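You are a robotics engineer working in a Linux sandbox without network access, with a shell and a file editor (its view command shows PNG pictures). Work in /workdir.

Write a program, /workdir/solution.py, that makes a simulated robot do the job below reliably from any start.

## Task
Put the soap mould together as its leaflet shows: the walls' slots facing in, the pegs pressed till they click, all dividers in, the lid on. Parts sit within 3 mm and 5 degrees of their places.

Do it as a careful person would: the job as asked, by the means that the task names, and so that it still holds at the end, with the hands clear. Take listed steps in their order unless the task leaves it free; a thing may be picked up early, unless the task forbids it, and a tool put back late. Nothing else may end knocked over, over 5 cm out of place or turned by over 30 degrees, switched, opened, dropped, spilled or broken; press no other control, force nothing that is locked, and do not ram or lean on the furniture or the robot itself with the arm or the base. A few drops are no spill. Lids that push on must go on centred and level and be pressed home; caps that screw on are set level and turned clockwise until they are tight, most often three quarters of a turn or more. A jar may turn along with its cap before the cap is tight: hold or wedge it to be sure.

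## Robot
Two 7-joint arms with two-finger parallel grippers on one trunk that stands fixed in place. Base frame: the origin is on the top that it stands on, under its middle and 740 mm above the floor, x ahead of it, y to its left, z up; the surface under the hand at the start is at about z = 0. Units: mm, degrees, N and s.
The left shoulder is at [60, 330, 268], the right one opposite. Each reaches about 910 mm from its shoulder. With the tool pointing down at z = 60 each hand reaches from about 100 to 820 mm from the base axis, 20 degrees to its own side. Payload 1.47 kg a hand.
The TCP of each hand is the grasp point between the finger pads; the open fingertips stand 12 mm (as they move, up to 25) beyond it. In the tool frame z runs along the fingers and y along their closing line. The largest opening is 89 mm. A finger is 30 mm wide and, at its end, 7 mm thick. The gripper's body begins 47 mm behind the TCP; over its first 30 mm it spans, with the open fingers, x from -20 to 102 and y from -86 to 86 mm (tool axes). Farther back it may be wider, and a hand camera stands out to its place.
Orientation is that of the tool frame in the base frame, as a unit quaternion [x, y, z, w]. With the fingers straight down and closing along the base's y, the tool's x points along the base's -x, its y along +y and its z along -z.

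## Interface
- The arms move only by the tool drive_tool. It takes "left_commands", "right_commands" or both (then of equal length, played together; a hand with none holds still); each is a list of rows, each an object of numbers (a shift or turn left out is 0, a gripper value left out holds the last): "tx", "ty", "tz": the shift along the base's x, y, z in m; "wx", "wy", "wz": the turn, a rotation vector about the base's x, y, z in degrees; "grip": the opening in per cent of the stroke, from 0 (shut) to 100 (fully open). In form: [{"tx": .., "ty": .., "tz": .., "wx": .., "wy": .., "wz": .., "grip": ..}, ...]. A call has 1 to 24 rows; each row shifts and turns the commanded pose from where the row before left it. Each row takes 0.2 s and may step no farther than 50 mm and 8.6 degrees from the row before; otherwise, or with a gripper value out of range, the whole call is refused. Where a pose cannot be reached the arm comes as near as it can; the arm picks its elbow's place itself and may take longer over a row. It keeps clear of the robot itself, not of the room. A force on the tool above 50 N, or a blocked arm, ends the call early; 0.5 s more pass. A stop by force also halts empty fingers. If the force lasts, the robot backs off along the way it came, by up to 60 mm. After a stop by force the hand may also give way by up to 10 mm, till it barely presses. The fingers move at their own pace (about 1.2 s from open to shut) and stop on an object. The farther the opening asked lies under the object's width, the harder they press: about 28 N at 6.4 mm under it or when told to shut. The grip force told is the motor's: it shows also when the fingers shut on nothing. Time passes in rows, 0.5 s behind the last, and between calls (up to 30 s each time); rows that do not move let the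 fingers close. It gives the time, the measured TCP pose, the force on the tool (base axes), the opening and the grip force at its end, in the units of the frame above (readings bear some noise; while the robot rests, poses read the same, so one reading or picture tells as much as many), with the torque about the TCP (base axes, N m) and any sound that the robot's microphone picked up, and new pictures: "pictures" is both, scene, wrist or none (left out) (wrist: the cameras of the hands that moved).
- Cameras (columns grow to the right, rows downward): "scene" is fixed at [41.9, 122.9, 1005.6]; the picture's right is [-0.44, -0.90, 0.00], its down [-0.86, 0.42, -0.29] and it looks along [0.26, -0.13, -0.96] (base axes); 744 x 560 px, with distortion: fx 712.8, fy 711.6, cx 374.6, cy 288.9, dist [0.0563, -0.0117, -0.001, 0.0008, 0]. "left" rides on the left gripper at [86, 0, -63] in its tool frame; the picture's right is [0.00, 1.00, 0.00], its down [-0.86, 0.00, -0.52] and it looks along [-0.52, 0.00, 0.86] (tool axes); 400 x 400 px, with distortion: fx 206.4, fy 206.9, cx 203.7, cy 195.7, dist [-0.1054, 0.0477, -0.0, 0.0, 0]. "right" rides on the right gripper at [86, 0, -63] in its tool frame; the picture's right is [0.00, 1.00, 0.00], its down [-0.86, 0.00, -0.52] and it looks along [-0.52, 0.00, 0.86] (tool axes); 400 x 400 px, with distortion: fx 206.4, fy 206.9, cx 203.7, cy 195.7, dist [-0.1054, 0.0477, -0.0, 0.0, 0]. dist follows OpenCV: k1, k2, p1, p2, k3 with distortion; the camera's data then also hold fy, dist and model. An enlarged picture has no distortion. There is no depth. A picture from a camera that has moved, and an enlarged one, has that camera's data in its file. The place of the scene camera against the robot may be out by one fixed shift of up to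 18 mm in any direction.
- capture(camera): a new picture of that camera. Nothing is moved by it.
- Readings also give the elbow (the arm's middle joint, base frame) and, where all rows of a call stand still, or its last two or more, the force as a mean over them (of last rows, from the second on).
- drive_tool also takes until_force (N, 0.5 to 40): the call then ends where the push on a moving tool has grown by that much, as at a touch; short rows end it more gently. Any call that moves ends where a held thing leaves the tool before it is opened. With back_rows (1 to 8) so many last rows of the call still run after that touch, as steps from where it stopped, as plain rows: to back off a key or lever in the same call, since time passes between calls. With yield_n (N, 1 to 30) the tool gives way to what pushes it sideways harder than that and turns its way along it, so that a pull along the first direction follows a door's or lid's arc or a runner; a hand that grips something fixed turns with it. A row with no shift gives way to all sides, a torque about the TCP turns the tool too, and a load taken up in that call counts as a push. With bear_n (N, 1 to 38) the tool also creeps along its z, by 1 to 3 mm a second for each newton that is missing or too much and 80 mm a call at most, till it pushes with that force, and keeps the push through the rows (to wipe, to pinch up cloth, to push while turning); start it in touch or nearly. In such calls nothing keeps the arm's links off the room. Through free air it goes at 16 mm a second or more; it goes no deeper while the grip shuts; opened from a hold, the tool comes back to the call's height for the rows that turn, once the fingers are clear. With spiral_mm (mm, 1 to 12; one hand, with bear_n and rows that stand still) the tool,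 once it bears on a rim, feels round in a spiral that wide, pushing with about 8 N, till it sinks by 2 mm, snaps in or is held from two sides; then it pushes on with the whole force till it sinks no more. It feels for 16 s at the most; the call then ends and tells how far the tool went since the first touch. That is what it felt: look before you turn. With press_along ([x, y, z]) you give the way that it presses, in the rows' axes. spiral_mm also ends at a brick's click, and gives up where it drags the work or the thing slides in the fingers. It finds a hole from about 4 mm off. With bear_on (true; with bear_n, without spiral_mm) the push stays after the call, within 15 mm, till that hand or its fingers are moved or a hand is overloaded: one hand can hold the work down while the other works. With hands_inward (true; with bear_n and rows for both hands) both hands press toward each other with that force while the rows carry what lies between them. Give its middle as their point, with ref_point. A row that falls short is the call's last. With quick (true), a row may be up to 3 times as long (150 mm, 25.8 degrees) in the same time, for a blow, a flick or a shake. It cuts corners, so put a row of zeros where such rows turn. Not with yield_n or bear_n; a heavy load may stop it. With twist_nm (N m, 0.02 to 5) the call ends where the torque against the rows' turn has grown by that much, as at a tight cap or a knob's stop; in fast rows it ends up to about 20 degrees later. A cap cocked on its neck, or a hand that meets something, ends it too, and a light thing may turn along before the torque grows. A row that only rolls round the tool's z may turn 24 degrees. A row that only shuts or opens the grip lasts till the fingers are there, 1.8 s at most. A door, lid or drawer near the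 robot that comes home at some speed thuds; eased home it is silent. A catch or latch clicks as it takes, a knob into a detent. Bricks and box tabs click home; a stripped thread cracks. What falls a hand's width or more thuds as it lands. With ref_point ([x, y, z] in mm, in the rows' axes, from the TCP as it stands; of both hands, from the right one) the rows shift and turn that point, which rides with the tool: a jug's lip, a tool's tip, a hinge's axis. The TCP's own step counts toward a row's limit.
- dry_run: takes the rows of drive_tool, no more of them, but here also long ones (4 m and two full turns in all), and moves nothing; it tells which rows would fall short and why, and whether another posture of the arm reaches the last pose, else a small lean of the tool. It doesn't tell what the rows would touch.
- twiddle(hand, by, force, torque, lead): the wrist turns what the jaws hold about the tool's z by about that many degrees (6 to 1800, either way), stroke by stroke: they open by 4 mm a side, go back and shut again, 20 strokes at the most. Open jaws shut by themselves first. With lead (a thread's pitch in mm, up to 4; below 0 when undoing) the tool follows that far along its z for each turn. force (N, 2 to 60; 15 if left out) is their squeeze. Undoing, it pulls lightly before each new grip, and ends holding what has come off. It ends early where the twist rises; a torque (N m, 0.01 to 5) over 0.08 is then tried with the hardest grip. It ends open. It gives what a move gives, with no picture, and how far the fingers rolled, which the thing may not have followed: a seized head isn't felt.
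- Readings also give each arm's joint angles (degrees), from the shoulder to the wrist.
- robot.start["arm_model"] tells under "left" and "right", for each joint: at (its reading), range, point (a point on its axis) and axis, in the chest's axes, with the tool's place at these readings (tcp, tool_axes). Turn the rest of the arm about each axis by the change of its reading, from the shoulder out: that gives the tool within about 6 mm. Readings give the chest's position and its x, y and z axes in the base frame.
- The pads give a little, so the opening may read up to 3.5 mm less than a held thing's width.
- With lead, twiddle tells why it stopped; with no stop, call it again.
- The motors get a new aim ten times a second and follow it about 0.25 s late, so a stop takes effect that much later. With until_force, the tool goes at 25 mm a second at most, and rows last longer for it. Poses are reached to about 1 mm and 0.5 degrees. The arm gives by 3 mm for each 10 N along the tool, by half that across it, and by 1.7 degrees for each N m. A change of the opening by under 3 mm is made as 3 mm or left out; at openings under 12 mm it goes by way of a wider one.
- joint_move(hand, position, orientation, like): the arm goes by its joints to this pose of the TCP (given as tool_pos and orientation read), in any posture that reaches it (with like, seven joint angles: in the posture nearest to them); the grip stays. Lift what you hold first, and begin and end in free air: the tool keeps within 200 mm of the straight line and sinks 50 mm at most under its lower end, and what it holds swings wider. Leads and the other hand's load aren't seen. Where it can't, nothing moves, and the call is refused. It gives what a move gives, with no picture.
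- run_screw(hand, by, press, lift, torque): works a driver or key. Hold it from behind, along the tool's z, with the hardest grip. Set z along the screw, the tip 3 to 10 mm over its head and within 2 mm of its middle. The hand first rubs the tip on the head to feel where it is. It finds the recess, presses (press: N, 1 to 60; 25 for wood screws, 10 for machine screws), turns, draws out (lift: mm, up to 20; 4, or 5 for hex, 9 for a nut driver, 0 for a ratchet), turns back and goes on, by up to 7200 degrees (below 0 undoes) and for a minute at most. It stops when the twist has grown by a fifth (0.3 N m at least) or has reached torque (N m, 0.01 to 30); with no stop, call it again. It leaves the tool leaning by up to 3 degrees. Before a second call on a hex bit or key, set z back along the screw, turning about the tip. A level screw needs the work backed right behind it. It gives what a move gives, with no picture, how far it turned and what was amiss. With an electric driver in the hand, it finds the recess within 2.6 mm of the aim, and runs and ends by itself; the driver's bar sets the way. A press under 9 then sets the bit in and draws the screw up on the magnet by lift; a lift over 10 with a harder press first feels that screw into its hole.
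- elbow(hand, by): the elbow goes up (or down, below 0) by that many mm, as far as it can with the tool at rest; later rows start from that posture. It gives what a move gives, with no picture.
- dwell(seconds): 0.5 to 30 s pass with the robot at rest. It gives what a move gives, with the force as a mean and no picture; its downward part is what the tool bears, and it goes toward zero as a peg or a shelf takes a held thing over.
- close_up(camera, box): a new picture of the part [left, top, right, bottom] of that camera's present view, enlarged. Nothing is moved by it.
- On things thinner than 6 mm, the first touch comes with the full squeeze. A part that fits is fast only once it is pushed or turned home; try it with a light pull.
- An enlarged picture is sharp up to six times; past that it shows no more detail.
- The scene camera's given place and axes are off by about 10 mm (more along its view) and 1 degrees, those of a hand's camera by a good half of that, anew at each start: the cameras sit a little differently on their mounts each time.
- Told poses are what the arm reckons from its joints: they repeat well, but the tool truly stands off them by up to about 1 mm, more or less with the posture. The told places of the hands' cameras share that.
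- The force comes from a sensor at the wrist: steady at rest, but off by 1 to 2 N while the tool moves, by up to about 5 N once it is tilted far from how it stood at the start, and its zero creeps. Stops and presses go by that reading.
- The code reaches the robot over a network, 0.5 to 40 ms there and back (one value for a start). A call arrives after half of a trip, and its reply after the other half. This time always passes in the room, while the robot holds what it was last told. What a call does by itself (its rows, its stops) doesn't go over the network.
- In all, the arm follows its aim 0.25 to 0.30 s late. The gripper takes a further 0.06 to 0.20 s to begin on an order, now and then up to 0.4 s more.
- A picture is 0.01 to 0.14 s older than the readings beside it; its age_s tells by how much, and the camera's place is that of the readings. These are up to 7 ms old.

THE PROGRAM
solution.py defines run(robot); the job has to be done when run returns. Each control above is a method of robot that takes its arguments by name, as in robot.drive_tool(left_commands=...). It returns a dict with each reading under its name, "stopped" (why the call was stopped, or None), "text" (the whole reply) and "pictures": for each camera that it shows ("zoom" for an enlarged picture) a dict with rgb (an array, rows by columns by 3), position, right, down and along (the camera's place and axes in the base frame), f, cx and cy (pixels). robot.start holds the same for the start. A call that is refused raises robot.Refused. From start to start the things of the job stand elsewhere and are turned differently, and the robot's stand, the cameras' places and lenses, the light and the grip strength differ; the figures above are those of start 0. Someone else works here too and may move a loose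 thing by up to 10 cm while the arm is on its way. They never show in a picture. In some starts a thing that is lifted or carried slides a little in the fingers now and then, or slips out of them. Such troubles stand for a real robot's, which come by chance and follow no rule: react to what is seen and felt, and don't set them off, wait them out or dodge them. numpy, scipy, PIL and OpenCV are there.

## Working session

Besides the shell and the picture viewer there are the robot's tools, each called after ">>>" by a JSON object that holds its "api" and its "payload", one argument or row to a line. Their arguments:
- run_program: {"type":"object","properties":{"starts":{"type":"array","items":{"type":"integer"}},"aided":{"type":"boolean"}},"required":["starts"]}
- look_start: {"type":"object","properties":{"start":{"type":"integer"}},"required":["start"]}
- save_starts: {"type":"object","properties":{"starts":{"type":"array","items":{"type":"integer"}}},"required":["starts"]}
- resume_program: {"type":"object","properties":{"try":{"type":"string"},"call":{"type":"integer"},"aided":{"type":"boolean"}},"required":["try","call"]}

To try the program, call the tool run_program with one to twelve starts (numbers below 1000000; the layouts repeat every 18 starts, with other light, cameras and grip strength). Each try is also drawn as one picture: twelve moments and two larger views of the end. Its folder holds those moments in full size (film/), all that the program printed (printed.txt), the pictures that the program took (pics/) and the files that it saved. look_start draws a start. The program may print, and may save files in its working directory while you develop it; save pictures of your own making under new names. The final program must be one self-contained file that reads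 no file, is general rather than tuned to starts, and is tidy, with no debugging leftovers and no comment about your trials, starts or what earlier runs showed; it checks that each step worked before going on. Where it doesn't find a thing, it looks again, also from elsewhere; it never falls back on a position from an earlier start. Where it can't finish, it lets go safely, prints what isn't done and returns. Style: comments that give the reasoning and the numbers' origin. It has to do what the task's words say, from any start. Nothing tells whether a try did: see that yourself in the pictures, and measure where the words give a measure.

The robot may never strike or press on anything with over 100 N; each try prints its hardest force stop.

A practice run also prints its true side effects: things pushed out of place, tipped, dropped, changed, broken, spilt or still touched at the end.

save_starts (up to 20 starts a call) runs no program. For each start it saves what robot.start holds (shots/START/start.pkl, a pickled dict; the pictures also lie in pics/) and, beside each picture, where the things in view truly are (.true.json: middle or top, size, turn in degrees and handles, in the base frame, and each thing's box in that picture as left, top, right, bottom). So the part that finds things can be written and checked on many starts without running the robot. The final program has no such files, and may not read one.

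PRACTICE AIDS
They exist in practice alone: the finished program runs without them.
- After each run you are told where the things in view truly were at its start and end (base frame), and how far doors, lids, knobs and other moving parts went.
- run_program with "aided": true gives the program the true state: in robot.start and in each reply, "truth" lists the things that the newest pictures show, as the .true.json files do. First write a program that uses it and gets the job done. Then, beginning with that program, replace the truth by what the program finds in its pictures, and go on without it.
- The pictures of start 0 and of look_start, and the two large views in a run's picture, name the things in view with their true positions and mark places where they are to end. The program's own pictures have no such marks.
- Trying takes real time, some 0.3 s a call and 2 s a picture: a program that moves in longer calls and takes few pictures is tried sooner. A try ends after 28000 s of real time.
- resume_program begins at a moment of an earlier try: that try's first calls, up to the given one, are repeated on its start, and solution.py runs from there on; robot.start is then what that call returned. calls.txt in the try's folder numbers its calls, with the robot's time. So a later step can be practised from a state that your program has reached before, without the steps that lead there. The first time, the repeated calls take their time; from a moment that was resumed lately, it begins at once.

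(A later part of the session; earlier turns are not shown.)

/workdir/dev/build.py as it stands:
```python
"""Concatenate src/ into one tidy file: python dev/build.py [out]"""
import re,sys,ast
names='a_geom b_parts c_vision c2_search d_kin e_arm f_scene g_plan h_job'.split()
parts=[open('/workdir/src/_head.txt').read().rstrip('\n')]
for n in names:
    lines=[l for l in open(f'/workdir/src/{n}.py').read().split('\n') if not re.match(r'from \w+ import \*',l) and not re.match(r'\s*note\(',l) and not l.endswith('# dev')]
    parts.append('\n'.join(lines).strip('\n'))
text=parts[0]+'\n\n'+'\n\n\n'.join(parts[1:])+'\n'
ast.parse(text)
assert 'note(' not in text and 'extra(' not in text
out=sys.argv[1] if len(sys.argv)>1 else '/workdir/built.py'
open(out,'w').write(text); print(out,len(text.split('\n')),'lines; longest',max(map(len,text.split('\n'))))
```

```bash
cd /workdir && python dev/build.py && sed -n 1,420p built.py
```

```text
/workdir/built.py 2006 lines; longest 116
"""Put the soap mould together in the leaflet's order: two side walls, two end walls, four pegs,
the long divider, three short dividers and the lid.

Everything is found with the hand cameras, by matching the parts' known edges to enlarged
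pictures. A part is taken from above; one that lies flat is passed to the other hand, which gets
it by its top. It is lined up over its seat from pictures that show both the part and the mould,
lowered by touch and checked by sight. After a setback the table is looked over anew.
"""

import contextlib
import copy
import functools
import itertools

import cv2
import numpy as np
from scipy.optimize import least_squares
from scipy.spatial import KDTree
from scipy.spatial.transform import Rotation

# ---------------------------------------------------------------------------
# Rigid geometry. A pose is a 4 x 4 matrix; lengths are in mm, angles in degrees.
# ---------------------------------------------------------------------------

EX, EY, EZ = np.eye(3)


def shift(x=0.0, y=0.0, z=0.0):
    pose = np.eye(4)
    pose[:3, 3] = x, y, z
    return pose


def turn(axis, degrees):
    pose = np.eye(4)
    pose[:3, :3] = cv2.Rodrigues(np.radians(degrees) * np.asarray(axis, float))[0]
    return pose


def frame(x, y, z, origin):
    pose = np.eye(4)
    pose[:3] = np.column_stack([x, y, z, origin])
    return pose


def inv(pose):
    back = np.eye(4)
    back[:3, :3] = pose[:3, :3].T
    back[:3, 3] = -pose[:3, :3].T @ pose[:3, 3]
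    return back


def apply(pose, points):
    return np.asarray(points, float) @ pose[:3, :3].T + pose[:3, 3]


def unit(vectors):
    return vectors / np.maximum(np.linalg.norm(vectors, axis=-1, keepdims=True), 1e-9)


def length(vector):
    return float(np.linalg.norm(vector))


def rotvec(matrix):
    return Rotation.from_matrix(matrix[:3, :3]).as_rotvec(degrees=True)


def yaw_of(pose):
    return float(np.degrees(np.arctan2(pose[1, 0], pose[0, 0])))


def tilt_of(pose):
    return float(np.degrees(np.arccos(np.clip(pose[2, 2], -1, 1))))


def between(start, end):
    """Shift and rotation vector, both in base axes, that lead from one pose to another."""
    return end[:3, 3] - start[:3, 3], rotvec(end[:3, :3] @ start[:3, :3].T)


def moved(pose, by=(0, 0, 0), spin=(0, 0, 0)):
    """The pose shifted along, and turned in place about, the base's axes."""
    result = turn(spin, 1.0) @ pose
    result[:3, 3] = pose[:3, 3] + by
    return result


def apart(one, other):
    """Distance and angle between two poses."""
    by, spin = between(one, other)
    return length(by), length(spin)


def box(x, y, z):
    """Lower and upper corner; a single number stands for a span of that much to either side."""
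    return np.array([sorted(s) if np.ndim(s) else (-s, s) for s in (x, y, z)], float).T


def box_corners(boxes):
    return boxes[:, list(itertools.product((0, 1), repeat=3)), [0, 1, 2]].reshape(-1, 3)


def box_distance(points, boxes):
    """Distance of each point from the nearest box; below 0 inside one."""
    x, y, z = (np.maximum(boxes[:, 0, k, None] - points[:, k], points[:, k] - boxes[:, 1, k, None])
               for k in range(3))
    outside = np.sqrt(sum(np.maximum(out, 0) ** 2 for out in (x, y, z)))
    return (outside + np.minimum(np.maximum(np.maximum(x, y), z), 0)).min(0)


def ray_hits(points, eye, boxes, margin):
    """Which points have one of the boxes (grown by margin) between them and the eye."""
    way = eye - points
    way = 1.0 / np.where(np.abs(way) < 1e-9, 1e-9, way)
    near, far = np.zeros((len(points), len(boxes))), np.ones((len(points), len(boxes)))
    for axis in range(3):
        a = (boxes[:, 0, axis] - margin - points[:, axis, None]) * way[:, axis, None]
        b = (boxes[:, 1, axis] + margin - points[:, axis, None]) * way[:, axis, None]
        near = np.maximum(near, np.minimum(a, b))
        far = np.minimum(far, np.maximum(a, b))
    return (near < far).any(1)


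class Shape:
    """A union of boxes with round holes (x, y, z of the mouth, radius), sampled along its edges."""

    red = False

    def __init__(self, boxes, holes=(), step=3.0):
        self.boxes = np.array(boxes)
        self.low, self.high = self.boxes[:, 0].min(0), self.boxes[:, 1].max(0)
        self.middle = (self.low + self.high) / 2
        self.corners = box_corners(np.array([[self.low, self.high]]))
        self.core = np.array([low + (high - low) * (share, 0.5, 0.5) for low, high in self.boxes
                              for share in (0.1, 0.3, 0.5, 0.7, 0.9)])
        points, ways = self._box_edges(step)
        angle = np.linspace(0, 2 * np.pi, 16, endpoint=False)
        ring = np.column_stack([np.cos(angle), np.sin(angle), 0 * angle])
        for *mouth, radius in holes:
            points.append(mouth + radius * ring)
            ways.append(np.cross(EZ, ring))
        self.points, self.ways = np.vstack(points), np.vstack(ways)

    def _box_edges(self, step):
        """A line where two face planes meet is an edge if 1 or 3 of its quadrants are solid."""
        planes = [np.unique(self.boxes[:, :, axis]) for axis in range(3)]
        points, ways = [], []
        for axis in range(3):
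            stations = []
            for a, b in zip(planes[axis], planes[axis][1:]):
                count = max(int(round((b - a) / step)), 2 * (b - a > step))
                stations.extend(a + (b - a) * (np.arange(count) + 0.5) / max(count, 1))
            grid = [stations if k == axis else planes[k] for k in range(3)]
            trial = np.stack(np.meshgrid(*grid), -1).reshape(-1, 3)
            u, v = np.delete(np.eye(3), axis, 0) * 0.02
            solid = sum(box_distance(trial + i * u + j * v, self.boxes) < 0
                        for i in (-1, 1) for j in (-1, 1))
            points.append(trial[solid % 2 == 1])
            ways.append(np.tile(np.eye(3)[axis], (len(points[-1]), 1)))
        return points, ways

    def edges(self, eye):
        """Points and directions of the edges that an eye (in the shape's frame) sees."""
        seen = ~ray_hits(self.points, eye, self.boxes, -0.02)
        return self.points[seen], self.ways[seen]

    def joined(self, other, pose):
        """This shape with another one fixed to it, square to its axes."""
        whole = copy.copy(self)
        whole.boxes = np.vstack([self.boxes, np.sort(apply(pose, other.boxes), axis=1)])
        whole.corners = box_corners(np.array([[self.low, whole.boxes[:, 1].max(0)]]))
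        if not other.red:
            whole.points = np.vstack([self.points, apply(pose, other.points)])
            whole.ways = np.vstack([self.ways, other.ways @ pose[:3, :3].T])
        return whole


class Thing:
    """A shape at a pose."""

    def __init__(self, shape, pose):
        self.shape, self.pose = shape, pose

    @property
    def solid(self):
        return self.shape.boxes, self.pose

    @property
    def points(self):
        return apply(self.pose, self.shape.points)

    @property
    def middle(self):
        return apply(self.pose, self.shape.middle)

    def distance(self, points):
        return box_distance(apply(inv(self.pose), points), self.shape.boxes)


def clearance(boxes, pose, things, far=30.0):
    """The least distance between the boxes and the things, counted up to `far`. Two solids are
    nearest at an edge of one of them, so the things' edges and the boxes' corners suffice."""
    corners, back = apply(pose, box_corners(boxes)), inv(pose)
    low, high, nearest = corners.min(0) - far, corners.max(0) + far, far
    for thing in things:
        hull = apply(thing.pose, thing.shape.corners)
        if (hull.min(0) < high).all() and (hull.max(0) > low).all():
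            points = thing.points
            points = apply(back, points[((points > low) & (points < high)).all(1)])
            nearest = min(thing.distance(corners).min(),
                          box_distance(points, boxes).min(initial=nearest))
    return float(nearest)


# ---------------------------------------------------------------------------
# The kit, as measured in close-up pictures. A part's frame has x along its length and z up
# as it sits in the mould, with the origin in its underside. A wall's slots face its +y.
# ---------------------------------------------------------------------------

BOTH = (-1, 1)
CROSSINGS = (-44, 0, 44)  # where the short dividers cross the mould
PEG_HEAD, PEG_SHANK, PEG_SHOULDER, PEG_TOP = 8.0, 4.0, 22.0, 49.0  # two radii, two heights


def teeth(half, cuts, width, y, z):
    """The boxes that remain of a bar along x when gaps of this width are cut into it."""
    ends = [-half] + [cut + s * width / 2 for cut in cuts for s in BOTH] + [half]
    return [box(x, y, z) for x in zip(ends[::2], ends[1::2])]


class PegShape(Shape):
    """A round peg, tip at the origin. Only its outline against the background is matched."""

    red = True
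    heights = (0.0, 3.0, PEG_SHOULDER - 0.01, PEG_SHOULDER, PEG_TOP - 3.0, PEG_TOP)
    radii = (2.6, 3.9, 3.9, 7.85, 7.85, 6.3)

    def __init__(self):
        super().__init__([box(PEG_SHANK, PEG_SHANK, (0, PEG_SHOULDER)),
                          box(PEG_HEAD, PEG_HEAD / 2, (PEG_SHOULDER, PEG_TOP)),
                          box(PEG_HEAD / 2, PEG_HEAD, (PEG_SHOULDER, PEG_TOP))])
        self.core = np.outer(np.linspace(PEG_SHOULDER + 4, PEG_TOP - 4, 5), EZ)

    def radius(self, z):
        return np.interp(z, self.heights, self.radii, left=0, right=0)

    def edges(self, eye):
        toward = unit(eye * [1, 1, 0] + 1e-6 * EX)
        flank = np.cross(EZ, toward)
        z = np.r_[np.arange(4.0, 21.0, 2.0), np.arange(23.5, 47.0, 2.0)][:, None]
        points = [z * EZ + s * self.radius(z) * flank for s in BOTH]
        ways = [np.tile(EZ, (2 * len(z), 1))]
        for k in (0, 3, 4, 5):
            angle = np.linspace(0, 2 * np.pi, 8 if k == 0 else 28, endpoint=False)[:, None]
            ring = np.cos(angle) * toward + np.sin(angle) * flank
            points.append(self.heights[k] * EZ + self.radii[k] * ring)
            ways.append(np.cross(EZ, ring))
        points, ways = np.vstack(points), np.vstack(ways)
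        # A point is on the outline if its line of sight nowhere runs through the peg.
        sight = points[:, None] + unit(eye - points)[:, None] * np.arange(-36.0, 36.0)[:, None]
        inside = np.hypot(sight[..., 0], sight[..., 1]) < self.radius(sight[..., 2]) - 0.3
        return points[~inside.any(1)], ways[~inside.any(1)]


PLATE_TOP, LINER_TOP, WALL_TOP = 16.0, 24.0, 62.0
PEG_HOLES = [(a * 115, s * 26) for a in BOTH for s in BOTH]
BASE = Shape([box(132, 80, (0, PLATE_TOP)), box(85.5, 51.5, (0, LINER_TOP))]
             + [box(70, (s * 64.5, s * 76), (0, LINER_TOP)) for s in BOTH]
             + [box((a * 112.5, a * 122), (s * 49, s * 67), (0, LINER_TOP))
                for a in BOTH for s in BOTH],
             holes=[(x, y, PLATE_TOP, 4.4) for x, y in PEG_HOLES])
SIDE = Shape([box(112, 6, (0, 8)), box(112, (-6, 3), (0, 23)), box(85.5, (-6, 3), (0, 46))]
             + teeth(112, CROSSINGS, 5, 6, (0, 23)) + teeth(85.5, CROSSINGS, 5, 6, (0, 46))
             + [box((s * 98.5, s * 112), 6, (0, 46)) for s in BOTH])
END = Shape([box(78, (-6, 3), (23, 46)), box(51.5, (-6, 3), (0, 46)), box(51.5, 6, (0, 8)),
             box(44, (-37, 0), (0, 10))]
            + teeth(78, [0], 5, 6, (23, 46)) + teeth(51.5, [0], 5, 6, (0, 46))
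            + [box((s * 64.5, s * 78), 6, (0, 46)) for s in BOTH],
            holes=[(s * 26, -23, 10, 4.8) for s in BOTH])
LONG = Shape([box(88.5, 2, (0, 15))] + teeth(88.5, CROSSINGS, 5, 2, (0, 31)))
SHORT = Shape([box(54.5, 2, (16, 31))] + teeth(54.5, [0], 5, 2, (0, 31)))
LID = Shape([box(85, 51, (0, 6)), box(98, 60, (6, 14)), box(35, 8, (6, 34))])
PEG = PegShape()

TRAY_TOP, HOLDER_TOP = 9.0, 35.0  # the rack and the parts board are equally thick
HOLDER_HOLES = [(88, -125 + 41 * k) for k in range(4)]
BOARD = Shape([box(113, 145, (0, TRAY_TOP)), box((72, 104), (-143, 16), (0, HOLDER_TOP))],
              holes=[(x, y, HOLDER_TOP, 4.4) for x, y in HOLDER_HOLES])
RACK_ROWS = ((-110, 6), (-60, 6), (-12, 2), (30, 2), (72, 2), (114, 2))  # y, half a part's width
RACK = Shape([box(118, 131, (0, TRAY_TOP))]
             + [box((a * 19, a * 31), (y + s * (half + 0.5), y + s * (half + 4.5)), (0, 20))
                for y, half in RACK_ROWS for a in BOTH for s in BOTH])
LEAFLET = Shape([box(210, (0, 2), (0, 320))], step=6.0)
LEAFLET_LEAN = -35

# What is always there: the table, the two arms' columns and the camera post between them.
TABLE = Thing(Shape([box(2000, 2000, (-100, 0))], step=1000.0), np.eye(4))
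POSTS = Thing(Shape([box((-60, 75), 50, (0, 130)), box(30, 30, (0, 900))]
                    + [box((60 - a, 60 + a), (y - b, y + b), (0, top))
                       for y in (-330, 330)
                       for a, b, top in ((48, 25, 330), (25, 48, 330), (38, 38, 330),
                                         (64, 30, 14), (30, 64, 14), (52, 52, 14))], step=10.0),
              np.eye(4))

# ---------------------------------------------------------------------------
# The gripper, in the tool frame.
# ---------------------------------------------------------------------------

STROKE = 89.0
DOWN = turn(EX, 180)  # fingers down, camera toward +x
CAMERA = shift(86.2, 0, -63.3) @ turn(EY, -31.05) @ turn(EZ, 90)
# The body, the camera on its bracket, the box on the back and the wrist.
HAND_BODY = np.array([box(35, 53, (-160, -47)), box((35, 102), 15, (-120, -47)),
                      box((-58, -35), 20, (-120, -80)), box(50, 50, (-320, -160))])


def fingertip(opening):
    """How far the tips stand beyond the TCP: they swing on 55 mm links, from 12 to 25 mm."""
    return float(np.sqrt(55.0 ** 2 - (opening / 2 - 9.0) ** 2) - 30.0)


def finger_boxes(opening):
    half, tip = opening / 2, fingertip(opening)
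    return np.array([box(15, (s * half, s * min(half + thick, 86)), z) for s in BOTH
                     for thick, z in ((7, (tip - 10, tip)), (14, (tip - 40, tip - 10)),
                                      (28, (tip - 56, tip - 40)), (52, (-90, tip - 56)))])


def gripper_boxes(opening):
    return np.vstack([finger_boxes(opening), HAND_BODY])


# ---------------------------------------------------------------------------
# The leaflet's steps: where each part goes, how it may lie about and how it can be gripped.
# ---------------------------------------------------------------------------


LEANS = (0, -15, 15, -30, 30)  # near its own column an arm gets there only with a leaning hand


class Grip:
    """The tool's pose in a part's frame. The fingertips pass through `tips` with their middle
    `aside` of it, and lean about that point. Only a grip from the top can seat the part."""

    def __init__(self, tips, approach, closing, width, cost, lean=0, aside=(0, 0, 0)):
        upright = frame(np.cross(closing, approach), closing, approach,
                        aside - fingertip(width) * approach)
        self.pose = shift(*tips) @ turn(closing, lean) @ upright
        self.width, self.cost, self.from_top = width, cost + abs(lean) / 15, approach[2] < 0


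def top_grips(xs, heights, width):
    """Grips across a part at these places and fingertip heights, each listed best first."""
    return [Grip((x, 0, z), -EZ, s * EY, width, (abs(x) - xs[0]) / 20 + (z - heights[0]) / 6, lean)
            for x in xs for z in heights for s in BOTH for lean in LEANS]


def flat_grips(xs, depths, height):
    """Grips by the upper and lower edge of a part that lies on one of its faces."""
    return [Grip((x, face * depth, height / 2), face * EY, s * EZ, height,
                 abs(x) / 25 + (depths[0] - depth) / 2, lean, face * s * np.sign(lean) * 11 * EX)
            for x in xs for depth in depths for face in BOTH for s in BOTH for lean in LEANS]


# A hand that leans over the end wall has the peg near its fingers' edge, to stay off that wall.
STANDING_PEG_GRIPS = [
    Grip((0, 0, z), -EZ, s * EY, 2 * PEG_HEAD, (z - 31) / 6, lean, -s * np.sign(lean) * 7 * EX)
    for z in (31, 36.5, 39) for s in BOTH for lean in LEANS[:3]]
# A lying peg is taken by the lower 11 mm of its head, which leaves the rest to the other hand.
# Where the fingers have no room for that, it is taken elsewhere on the head, by its shank or by
# its two ends, and if need be laid down in the open first.
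LYING_PEG_GRIPS = (
    [Grip((0, depth, z), EY, s * EX, 2 * PEG_HEAD, (5 - depth) / 2, lean, aside * EZ)
     for z, aside in ((27, -9), (34, 0), (42, 9)) for depth in (5, 3) for s in BOTH
     for lean in LEANS]
    + [Grip((0, depth, 9), EY, s * EX, 2 * PEG_SHANK, 8 - depth, lean, -9 * EZ)
       for depth in (5, 2) for s in BOTH for lean in LEANS]
    + [Grip((0, 5, PEG_TOP / 2), EY, s * EZ, PEG_TOP, 0.5 + abs(aside) / 15, lean, aside * EX)
       for aside in (0, -6, 6, -11, 11) for s in BOTH for lean in LEANS])
# A peg that has come to stand on its head is taken by the same 11 mm, past its shank.
UPENDED_PEG_GRIPS = [Grip((0, 0, 33 - abs(lean) / 5), EZ, EY, 2 * PEG_HEAD, 0, lean) for lean in LEANS[:3]]


class Kind:
    """A kind of part.

    seats: its places in the base's frame. entry: the height above the seat at which it meets
    its guides. short: the height below which it is past any rim that it could stand on. turns: how
    many turns about its z leave it the same. lies: the angles about its x at which it can rest."""

    def __init__(self, name, shape, seats, entry, short, turns, lies, grips):
        self.name, self.shape, self.seats, self.entry, self.short = name, shape, seats, entry, short
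        self.grips = [grip for grip in grips
                      if clearance(HAND_BODY, grip.pose, [Thing(shape, np.eye(4))]) > 8]
        self.twins = [turn(EZ, 360 * k / turns) for k in range(turns)]
        self.attitudes = [turn(EX, angle) for angle in lies]


KINDS = [
    Kind("side wall", SIDE, [turn(EZ, a) @ shift(0, -58, PLATE_TOP) for a in (0, 180)],
         entry=8, short=3.5, turns=1, lies=(0, 90),
         grips=top_grips((0, -22, 22, -44, 44, -66, 66), (20, 32), 12)
         + flat_grips((0, -22, 22, -44, 44, -66, 66), (4, -3), 46)),
    Kind("end wall", END, [turn(EZ, a) @ shift(0, -92, PLATE_TOP) for a in (90, -90)],
         entry=46, short=5, turns=1, lies=(0, -90, 131),
         grips=top_grips((0, -16, 16, -32, 32), (20, 30), 12) + flat_grips((0, -34, 34), (-1,), 46)
         + [Grip((x, -20, 5), EY, s * EZ, 10, 0, False) for x in (-34, 34) for s in BOTH]),
    # A peg runs freely through the wall's foot and is tight for its last 12 to 15 mm.
    Kind("peg", PEG, [shift(x, y, 4.4) for x, y in PEG_HOLES],
         entry=22, short=16, turns=48, lies=(90, 180),
         grips=STANDING_PEG_GRIPS + LYING_PEG_GRIPS + UPENDED_PEG_GRIPS),
    Kind("long divider", LONG, [shift(z=LINER_TOP)],
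         entry=38, short=11, turns=2, lies=(0, 90),
         grips=top_grips((0, 22, 44), (14,), 4) + flat_grips((22, 66), (1.5,), 31)),
    # The short dividers are held beside their middle, where the long one crosses.
    Kind("short divider", SHORT, [shift(x, 0, LINER_TOP) @ turn(EZ, 90) for x in CROSSINGS],
         entry=38, short=11, turns=2, lies=(0, 90),
         grips=top_grips((21,), (14,), 4) + flat_grips((0, 18, 36), (1.5,), 31)),
    Kind("lid", LID, [shift(z=WALL_TOP - 6)],
```

```bash
cd /workdir && sed -n 420,850p built.py
```

```text
    Kind("lid", LID, [shift(z=WALL_TOP - 6)],
         entry=6, short=3, turns=2, lies=(0,), grips=top_grips((0,), (18, 22), 16)),
]


# ---------------------------------------------------------------------------
# Vision: the edges of the known shapes are matched to the edges in the pictures.
# ---------------------------------------------------------------------------

FAINT = 1.5    # edge strength (grey levels per pixel) that counts half; grain stays under it
CHANCE = 0.45  # mean edge response that a shape can collect where it is not


def edge_field(image):
    """Strength and direction of the sharp edges, as strength * (cos, sin) of the double angle.

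    The gradient of a blurred copy and the strength that is usual nearby are taken off, which
    removes soft shadows, wood grain and the camera's own grain."""
    def tensor(blur):
        smooth = cv2.GaussianBlur(image, (0, 0), blur)
        gx, gy = (np.atleast_3d(cv2.Sobel(smooth, -1, i, 1 - i, scale=1 / 8)) for i in (1, 0))
        double = np.dstack([(gx * gx - gy * gy).sum(2), 2 * (gx * gy).sum(2)])
        return double, np.sqrt(np.hypot(double[..., 0], double[..., 1]))

    double, fine = tensor(0.9)
    strength = np.maximum(fine - tensor(3.0)[1], 0)
    usual = cv2.medianBlur(np.minimum(strength * 50, 150).astype(np.uint8), 41) / np.float32(50)
    strength = np.maximum(strength - 1.5 * usual - 0.1, 0)
    return double * (strength / (fine ** 2 + 1e-6))[..., None]


def red_edge_field(rgb):
    """The changes of hue around the red pegs; shading and shadows leave the hue as it is.

    R * B / G^2 hardly changes with a warm or cool cast: its logarithm is about 0.9 on a peg,
    0.3 on the base and below 0 on wood."""
    r, g, b = np.log(rgb.astype(np.float32) + 12).transpose(2, 0, 1)
    red = np.minimum(*(cv2.GaussianBlur(c, (0, 0), 1.5) for c in (r + b - 2 * g - 0.3, r - g - 0.5)))
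    near = cv2.dilate(np.clip(red / 0.15, 0, 1), np.ones((11, 11)))
    return edge_field(150 * (r - g)) * near[..., None]


class View:
    """One picture. Its camera is where the robot tells, corrected by the hand's mount error."""

    def __init__(self, picture, mount, blockers=()):
        axes = np.column_stack([picture[k] for k in ("right", "down", "along")])
        self.told = frame(*Rotation.from_matrix(axes).as_matrix().T, picture["position"])
        self.mount = mount
        self.blockers = list(blockers)
        self.rgb = np.asarray(picture["rgb"])
        self.size = np.array(self.rgb.shape[1::-1])
        self.focal = np.array([picture["f"], picture.get("fy", picture["f"])])
        self.centre = np.array([picture["cx"], picture["cy"]]) - 0.5  # told from the corner
        self.bend = picture.get("dist", (0.0, 0.0))
        self.fields = {}

    @property
    def pose(self):
        return self.told @ self.mount

    def field(self, red):
        if red not in self.fields:
            self.fields[red] = (red_edge_field(self.rgb) if red
                                else edge_field(self.rgb.astype(np.float32)))
        return self.fields[red]

    def pixels(self, local):
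        """Pixels of points given in the camera's frame."""
        flat = local[:, :2] / np.maximum(local[:, 2:], 1.0)
        r2 = np.minimum((flat ** 2).sum(1, keepdims=True), 4.0)
        return flat * (1 + self.bend[0] * r2 + self.bend[1] * r2 ** 2) * self.focal + self.centre

    def shows(self, pixels):
        return ((pixels > 2) & (pixels < self.size - 3)).all(1)

    def sees(self, points, solids):
        """Which points are in the picture and behind none of the solids (boxes, pose)."""
        pose = self.pose
        seen = self.shows(self.pixels(apply(inv(pose), points)))
        for boxes, place in self.blockers + solids:
            if not seen.any():
                break
            back = inv(place)
            local, eye = apply(back, points[seen]), apply(back, pose[:3, 3])
            hull = np.array([[boxes[:, 0].min(0), boxes[:, 1].max(0)]])
            hidden = ray_hits(local, eye, hull, 0.0)
            hidden[hidden] = ray_hits(local[hidden], eye, boxes, -0.5)
            seen[seen] = ~hidden
        return seen


class Match:
    """The edge response across each visible edge point of a shape, `reach` mm to either side,
    and how far each point moves across its edge (in pixels) when the shape moves about `pivot`."""

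    def __init__(self, shape, pose, pivot, views, solids, reach):
        found = []
        for view in views:
            camera = view.pose
            to_camera = inv(camera) @ pose
            frame_px = view.pixels(apply(to_camera, shape.corners))
            if (frame_px.max(0) < 0).any() or (frame_px.min(0) > view.size).any():
                continue
            points, ways = shape.edges(inv(to_camera)[:3, 3])
            seen = view.sees(apply(pose, points), solids)
            if not seen.any():
                continue
            local, ways = apply(to_camera, points[seen]), ways[seen] @ to_camera[:3, :3].T
            pixels = view.pixels(local)
            along = view.pixels(local + ways) - pixels
            across = unit(along)[:, ::-1] * [1, -1]
            scale = view.focal[0] / local[:, 2]
            about = inv(camera) @ pivot
            slope = np.column_stack([((view.pixels(local + 0.1 * axis) - pixels) * across).sum(1)
                                     for axis in about[:3, :3].T]) / 0.1
            lever = np.radians(np.cross(apply(inv(about), local), slope))
            weight = np.minimum(np.linalg.norm(along, axis=1) / scale, 1.0)
            # Edges that fall on one line of the picture, as on a face seen edge-on, count once.
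            cells = (np.floor((pixels * across).sum(1) / 3)
                     + 1j * np.floor((pixels * unit(along)).sum(1) / (3 * np.median(scale))))
            cells = np.unique(cells, return_inverse=True)[1]
            weight /= np.maximum(np.bincount(cells, weight)[cells], 1.0)
            found.append((view, pixels, across, np.hstack([slope, lever]), scale, weight))
        self.amount = sum(item[5].sum() for item in found)
        if not found:
            return
        self.slopes, self.scale, self.weight = (np.concatenate([item[k] for item in found])
                                                for k in (3, 4, 5))
        self.half = int(min(reach * np.percentile(self.scale, 90), 60)) + 3
        self.steps = np.arange(-self.half, self.half + 1.0)
        rows = []
        for view, pixels, across, _, scale, _ in found:
            spots = (pixels[:, None] + self.steps[:, None] * across[:, None]).astype(np.float32)
            # From close by a peg's plain edges count too: in the hand's shadow it shows no hue.
            field = sum(cv2.remap(view.field(red), spots, None, cv2.INTER_LINEAR)
                        for red in {shape.red, shape.red and scale.mean() < 2.2})
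            turned = (field @ [1, 1j]) * ((across @ [1, -1j]) ** 2)[:, None]
            rows.append(np.maximum(turned.real - np.abs(turned.imag), 0))  # none from 22 deg off
        self.strength = np.vstack(rows).astype(np.float32)
        self.response = self.strength / (self.strength + FAINT)

    def supports(self):
        """Mean response within half a millimetre (at least one pixel) of the shape's edges: of
        all of them, and of those that move when the shape slides in the pivot's x-z plane."""
        if not self.amount:
            return 0.0, 0.0
        near = np.abs(self.steps) <= np.maximum(0.5 * self.scale, 1.0)[:, None]
        crossing = np.abs(unit(self.slopes[:, :3])[:, 1]) < 0.7
        return [float((self.response * near).max(1) @ weight / max(weight.sum(), 1e-6))
                for weight in (self.weight, self.weight * crossing)]

    def search(self, slack):
        """The move within the slack that collects most response (cross-entropy method). It
        finds the right one of several parallel edges, which a local fit cannot."""
        dice = np.random.default_rng(0)
        rows = dice.choice(len(self.weight), 500, p=self.weight / self.weight.sum())
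        response, slopes = self.response[rows], self.slopes[rows]
        response[:, [0, -1]] = 0
        best = np.zeros((1, 6))
        for share in (0.6, 0.35, 0.2, 0.1, 0.05):
            blur = share * 0.4 * np.sqrt(np.mean(slopes ** 2 @ slack ** 2)) + 0.7
            spread = response.copy()
            for step in range(1, int(2 * blur) + 1):
                wide = cv2.dilate(response, np.ones((1, 2 * step + 1)))
                spread = np.maximum(spread, wide * np.exp(-0.5 * (step / blur) ** 2))
            jolts = dice.normal(size=(400, 6)) * (dice.random((400, 6)) < 0.6) * share * slack
            trials = np.vstack([best, best[dice.integers(len(best), size=400)] + jolts])
            spots = np.clip(np.rint(trials @ slopes.T) + self.half, 0, 2 * self.half).astype(int)
            score = spread[np.arange(len(rows)), spots].mean(1)
            best = trials[np.argsort(0.01 * ((trials / slack) ** 2).sum(1) - score)[:12]]
        return best[0]

    def settle(self, slack, gone):
        """The least-squares move onto the nearest edges; `gone` is the move made so far."""
        left, middle, right = self.strength[:, :-2], self.strength[:, 1:-1], self.strength[:, 2:]
        peaks = ((middle >= left) & (middle > right)) * self.response[:, 1:-1] ** 2
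        places = self.steps[1:-1] + np.clip(
            0.5 * (left - right) / np.minimum(left - 2 * middle + right, -1e-6), -0.5, 0.5)
        move, rows = np.zeros(6), np.arange(len(peaks))
        for width in (2.0, 1.4, 1.0, 1.0):
            blur = width * np.maximum(0.3 * self.scale, 0.8)[:, None]
            pull = peaks * np.exp(-0.5 * ((places - (self.slopes @ move)[:, None]) / blur) ** 2)
            chosen = pull.argmax(1)
            weighted = self.slopes.T * (pull[rows, chosen] * self.weight)
            # Neighbouring points err alike, so the prior counts as if they were 2 px off.
            prior = 4.0 / slack ** 2
            move = np.linalg.solve(weighted @ self.slopes + np.diag(prior),
                                   weighted @ places[rows, chosen] - prior * gone)
        return move


def level_axes(shape, pose):
    """A level frame in the shape's middle, with x along its longest side as seen from above."""
    sides = pose[:2, :3] * (shape.high - shape.low)
    x, y = sides[:, np.linalg.norm(sides, axis=0).argmax()]
    return shift(*apply(pose, shape.middle)) @ turn(EZ, np.degrees(np.arctan2(y, x)))


class Fit(Thing):
    """A shape's pose, refined from a guess.

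    slack: how far the guess may be off along and about the axes of `axes` (or level_axes).
    support: see Match.supports. firmness: the same with a say for the few edges across the shape,
    as long straight lines are everywhere. evidence: its sum over what chance would give."""

    def __init__(self, shape, pose, views, solids, slack, axes=None, search=True):
        slack, gone = np.array(slack, float), np.zeros(6)
        pivot = level_axes(shape, pose) if axes is None else axes
        reach = 2.0 * slack[:3].max()
        super().__init__(shape, pose)
        for stage in range(0 if search else 1, 4):
            match = Match(shape, self.pose, pivot, views, solids, reach if stage == 0 else 1.5)
            if stage == 3 or not match.amount:
                break
            move = match.search(slack) if stage == 0 else match.settle(slack, gone)
            gone += move
            step = pivot @ shift(*move[:3]) @ turn(move[3:], 1.0) @ inv(pivot)
            self.pose, pivot = step @ self.pose, step @ pivot
        self.amount, (self.support, across) = match.amount, match.supports()
        self.firmness = 0.7 * self.support + 0.3 * across
        self.evidence = self.amount * (self.firmness - CHANCE)


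def unexplained(view, things):
    """A mask of the picture that is 0 along the things' edges and on the leaflet's drawings."""
    mask = np.ones(view.size[::-1], np.uint8)
    for thing in things:
        to_camera = inv(view.pose) @ thing.pose
        points, ways = thing.shape.edges(inv(to_camera)[:3, 3])
        ahead = apply(to_camera, points)[:, 2] > 40
        strokes = np.stack([view.pixels(apply(to_camera, points + 1.5 * s * ways)[ahead])
                            for s in BOTH], axis=1).round().astype(np.int32)
        cv2.polylines(mask, list(strokes), False, 0, 3)
        if thing.shape is LEAFLET and ahead.any():
            cv2.fillConvexPoly(mask, cv2.convexHull(strokes.reshape(-1, 2)), 0)
    return mask


class EdgeVolume:
    """For searching a whole area: the pictures' edges, cast back onto level planes.

    A real edge falls on the same cells from every camera place only in the plane of its own
    height, so a cell keeps the sum of the two camera places that speak most for it. Edges that
    the known things account for are left out."""

    CELL, LAYER, BINS, RIM = 2.0, 4.0, 12, 110  # mm, mm, directions, cells around the area

    def __init__(self, views, area, red=False, known=()):
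        self.corner = np.array(area[0], float)
        self.cells = np.ceil((np.array(area[1]) - self.corner) / self.CELL).astype(int)
        self.layers, self.stations = {}, {}
        for view in views:
            field = view.field(red) @ [1, 1j]
            rows, columns = np.nonzero(np.abs(field) * unexplained(view, known) > 0.5 * FAINT)
            field = field[rows, columns]
            flat = (np.column_stack([columns, rows]) - view.centre) / view.focal
            angle = np.angle(field) / 2
            rays = np.column_stack([flat, np.ones(len(flat))])
            normals = np.cross(rays, np.column_stack([-np.sin(angle), np.cos(angle), 0 * angle]))
            rays, normals = rays @ view.pose[:3, :3].T, normals @ view.pose[:3, :3].T
            heading = np.arctan2(normals[:, 0], -normals[:, 1])
            response = (100 * np.abs(field) / (np.abs(field) + FAINT)).astype(np.uint8)
            down = rays[:, 2] < -0.2
            eye = view.pose[:3, 3]
            station = next((k for k in self.stations if length(eye - k) < 30), tuple(eye))
            self.stations.setdefault(station, []).append(
                (eye, rays[down, :2] / rays[down, 2:], self.bin(heading[down], 0), response[down]))

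    def bin(self, heading, rounding):
        return np.floor(heading / np.pi * self.BINS + rounding).astype(int) % self.BINS

    def layer(self, number):
        if number not in self.layers:
            size = self.cells + 2 * self.RIM
            first, second = np.zeros((2, self.BINS, *size), np.uint8)
            for edges in self.stations.values():
                grid = np.zeros_like(first)
                for eye, run, bins, response in edges:
                    spots = eye[:2] + run * (number * self.LAYER - eye[2]) - self.corner
                    spots = np.rint(spots / self.CELL).astype(int) + self.RIM
                    on = ((spots >= 0) & (spots < size)).all(1)
                    np.maximum.at(grid, (bins[on], *spots[on].T), response[on])
                grid = np.maximum(grid, np.roll(grid, 1, 0))
                wide = np.array([cv2.dilate(plane, np.ones((3, 3))) for plane in grid])
                grid = np.maximum(grid, wide - wide // 4)
                first, second = np.maximum(first, grid), np.maximum(second, np.minimum(first, grid))
            self.layers[number] = first + second
        return self.layers[number]

    def guesses(self, shape, rest, count, quick=False):
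        """The best places and turns for a shape that lies as `rest` says, as (score, pose)."""
        eyes = [apply(inv(rest), turn(EZ, a)[:3, :3] @ (300, 0, 1000)) for a in (45, 135, 225, 315)]
        points, ways = (np.vstack(part) for part in zip(*map(shape.edges, eyes)))
        points, ways = apply(rest, points), ways @ rest[:3, :3].T
        usable = (np.abs(ways[:, 2]) < 0.5) & (np.hypot(*points.T[:2]) < (self.RIM - 1) * self.CELL)
        # Long straight lines are everywhere, so the few edges across them get an equal say.
        across = np.abs(ways[:, 0]) < 0.7
        chosen = np.concatenate([np.resize(np.random.default_rng(0).permutation(group), 30 if quick else 70)
                                 for group in map(np.flatnonzero, (usable & across, usable & ~across))
                                 if len(group)])
        points, ways = points[chosen], ways[chosen]
        layers = [self.layer(int(round(z / self.LAYER))) for z in points[:, 2]]
        best, best_yaw = np.zeros(self.cells, np.uint16), np.zeros(self.cells, np.float32)
        step = np.degrees((2.5 if quick else 1.7) * self.CELL / np.hypot(*points.T[:2]).max())
        for yaw in np.arange(0, 360, step):
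            spin = turn(EZ, yaw)
            spots = np.rint(apply(spin, points)[:, :2] / self.CELL).astype(int) + self.RIM
            bins = self.bin(np.arctan2(ways[:, 1], ways[:, 0]) + np.radians(yaw), 0.5)
            total = np.zeros(self.cells, np.uint16)
            for layer, k, (i, j) in zip(layers, bins, spots.tolist()):
                total += layer[k, i:i + self.cells[0], j:j + self.cells[1]]
            best_yaw[total > best] = yaw
            best = np.maximum(best, total)
        found = []
        for _ in range(count):
            i, j = np.unravel_index(best.argmax(), best.shape)
            place = shift(*(self.corner + self.CELL * np.array([i, j])))
            found.append((best[i, j] / (200 * len(points)), place @ turn(EZ, best_yaw[i, j]) @ rest))
            best[max(i - 5, 0):i + 6, max(j - 5, 0):j + 6] = 0
        return found


def resting(shape, attitude, floor):
    """The shape so turned, with its middle over the origin and its lowest point at `floor`."""
    pose = attitude @ shift(*-shape.middle)
    return shift(z=floor - apply(pose, shape.points)[:, 2].min()) @ pose


def calibrate(sightings, base):
    """A hand camera's mount error and the base's pose, from the base's pose as it seemed in
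    pictures taken with the wrist turned different ways. Also gives the misfit in pixels."""
    seen = []
    for view, seemed in sightings:
        points = BASE.points[view.sees(apply(seemed, BASE.points), [])][::8]
        seen.append((view, points, view.pixels(apply(inv(view.pose) @ seemed, points))))

    def unpack(v):
        return shift(*v[:3]) @ turn(v[3:6], 1.0), moved(base, (v[6], v[7], 0), (0, 0, v[8]))

    def misfit(v):
        mount, pose = unpack(v)
        errors = [view.pixels(apply(inv(view.told @ mount) @ pose, points)) - pixels
                  for view, points, pixels in seen]
        return np.r_[np.vstack(errors).ravel(), v[:6] / (5, 5, 10, 0.6, 0.6, 0.6)]  # told tolerances

    result = least_squares(misfit, np.zeros(9))
    return (*unpack(result.x), float(np.sqrt(np.mean(result.fun ** 2))))


# ---------------------------------------------------------------------------
# Arm kinematics, used to choose among grips and postures before anything moves.
# ---------------------------------------------------------------------------

SWEEP_STEPS = np.array([3, 3, 4, 3, 6, 5, 10])  # turn of each joint that moves the hand some 25 mm


class Kinematics:
    def __init__(self, model, chest):
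        self.zero = np.array(model["at"])
        spare = np.array([5, 3, 5, 0.5, 5, 3, 6])  # degrees kept free for the small moves
        self.low, self.high = np.array(model["range"]).T + [spare, -spare]
        self.pivots = apply(chest, model["point"])
        self.axes = unit(np.array(model["axis"]) @ chest[:3, :3].T)
        self.tool = chest @ frame(*model["tool_axes"], model["tcp"])
        self.shoulder = self.pivots[0]

    def forward(self, joints):
        """The tool's pose, and each joint's pivot and axis."""
        chain, pivots, axes = np.eye(4), [], []
        for pivot, axis, angle in zip(self.pivots, self.axes, joints - self.zero):
            pivots.append(apply(chain, pivot))
            axes.append(chain[:3, :3] @ axis)
            link = turn(axis, angle)
            link[:3, 3] = pivot - link[:3, :3] @ pivot
            chain = chain @ link
        return chain @ self.tool, np.array(pivots), np.array(axes)

    def skeleton(self, joints):
        """Points along the arm, from the shoulder to the wrist."""
        pivots = self.forward(joints)[1][[0, 3, 4, 6]]
        return np.linspace(pivots[:-1], pivots[1:], 6).reshape(-1, 3)

    def posture(self, goal, liked_roll=0.0):
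        """Joint angles that reach the goal, or None. The elbow points up; only close to the
        arm's column, where it cannot bend far enough, it swings out to one side."""
        wrist = goal[:3, 3] - 250 * goal[:3, 2] - self.shoulder
        heading = np.degrees(np.arctan2(wrist[1], wrist[0])) * np.sign(self.axes[0, 2])
        for roll in (liked_roll, 35.0, -35.0, 60.0, -60.0):
            joints = np.array([heading, -30.0, roll, 130.0, 0.0, 80.0, 0.0])
            tool, _, axes = self.forward(joints)
            joints[6] = between(tool, goal)[1] @ axes[6]
            joints = self.follow(joints, goal)
            if joints is None or ((joints > self.low) & (joints < self.high)).all():
                return joints
        return None

    def follow(self, joints, goal):
        """From these angles to the goal by damped least squares; the upper arm's roll stays."""
        for _ in range(30):
            tool, pivots, axes = self.forward(joints)
            by, spin = between(tool, goal)
            if length(by) < 0.5 and length(spin) < 0.2:
                middle = (self.low + self.high) / 2
                return (joints - middle + 180) % 360 - 180 + middle
            # One degree counts as 4 mm.
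            jacobian = np.vstack([np.radians(np.cross(axes, tool[:3, 3] - pivots)).T, 4 * axes.T])
            jacobian[:, 2] = 0
            step = jacobian.T @ np.linalg.solve(jacobian @ jacobian.T + 0.05 * np.eye(6),
                                                np.r_[by, 4 * spin])
            joints = joints + step * min(1.0, 20 / np.abs(step).max())
        return None


# ---------------------------------------------------------------------------
# One arm with its gripper and camera.
# ---------------------------------------------------------------------------


class Trouble(Exception):
    """A step did not work out; the caller looks again and retries."""


class OutOfReach(Trouble):
    """The robot would not go to a pose, most often to keep clear of itself."""


class Arm:
    def __init__(self, robot, side, readings):
        self.robot, self.side, self.readings = robot, side, readings
        self.sign = 1 if side == "left" else -1
```

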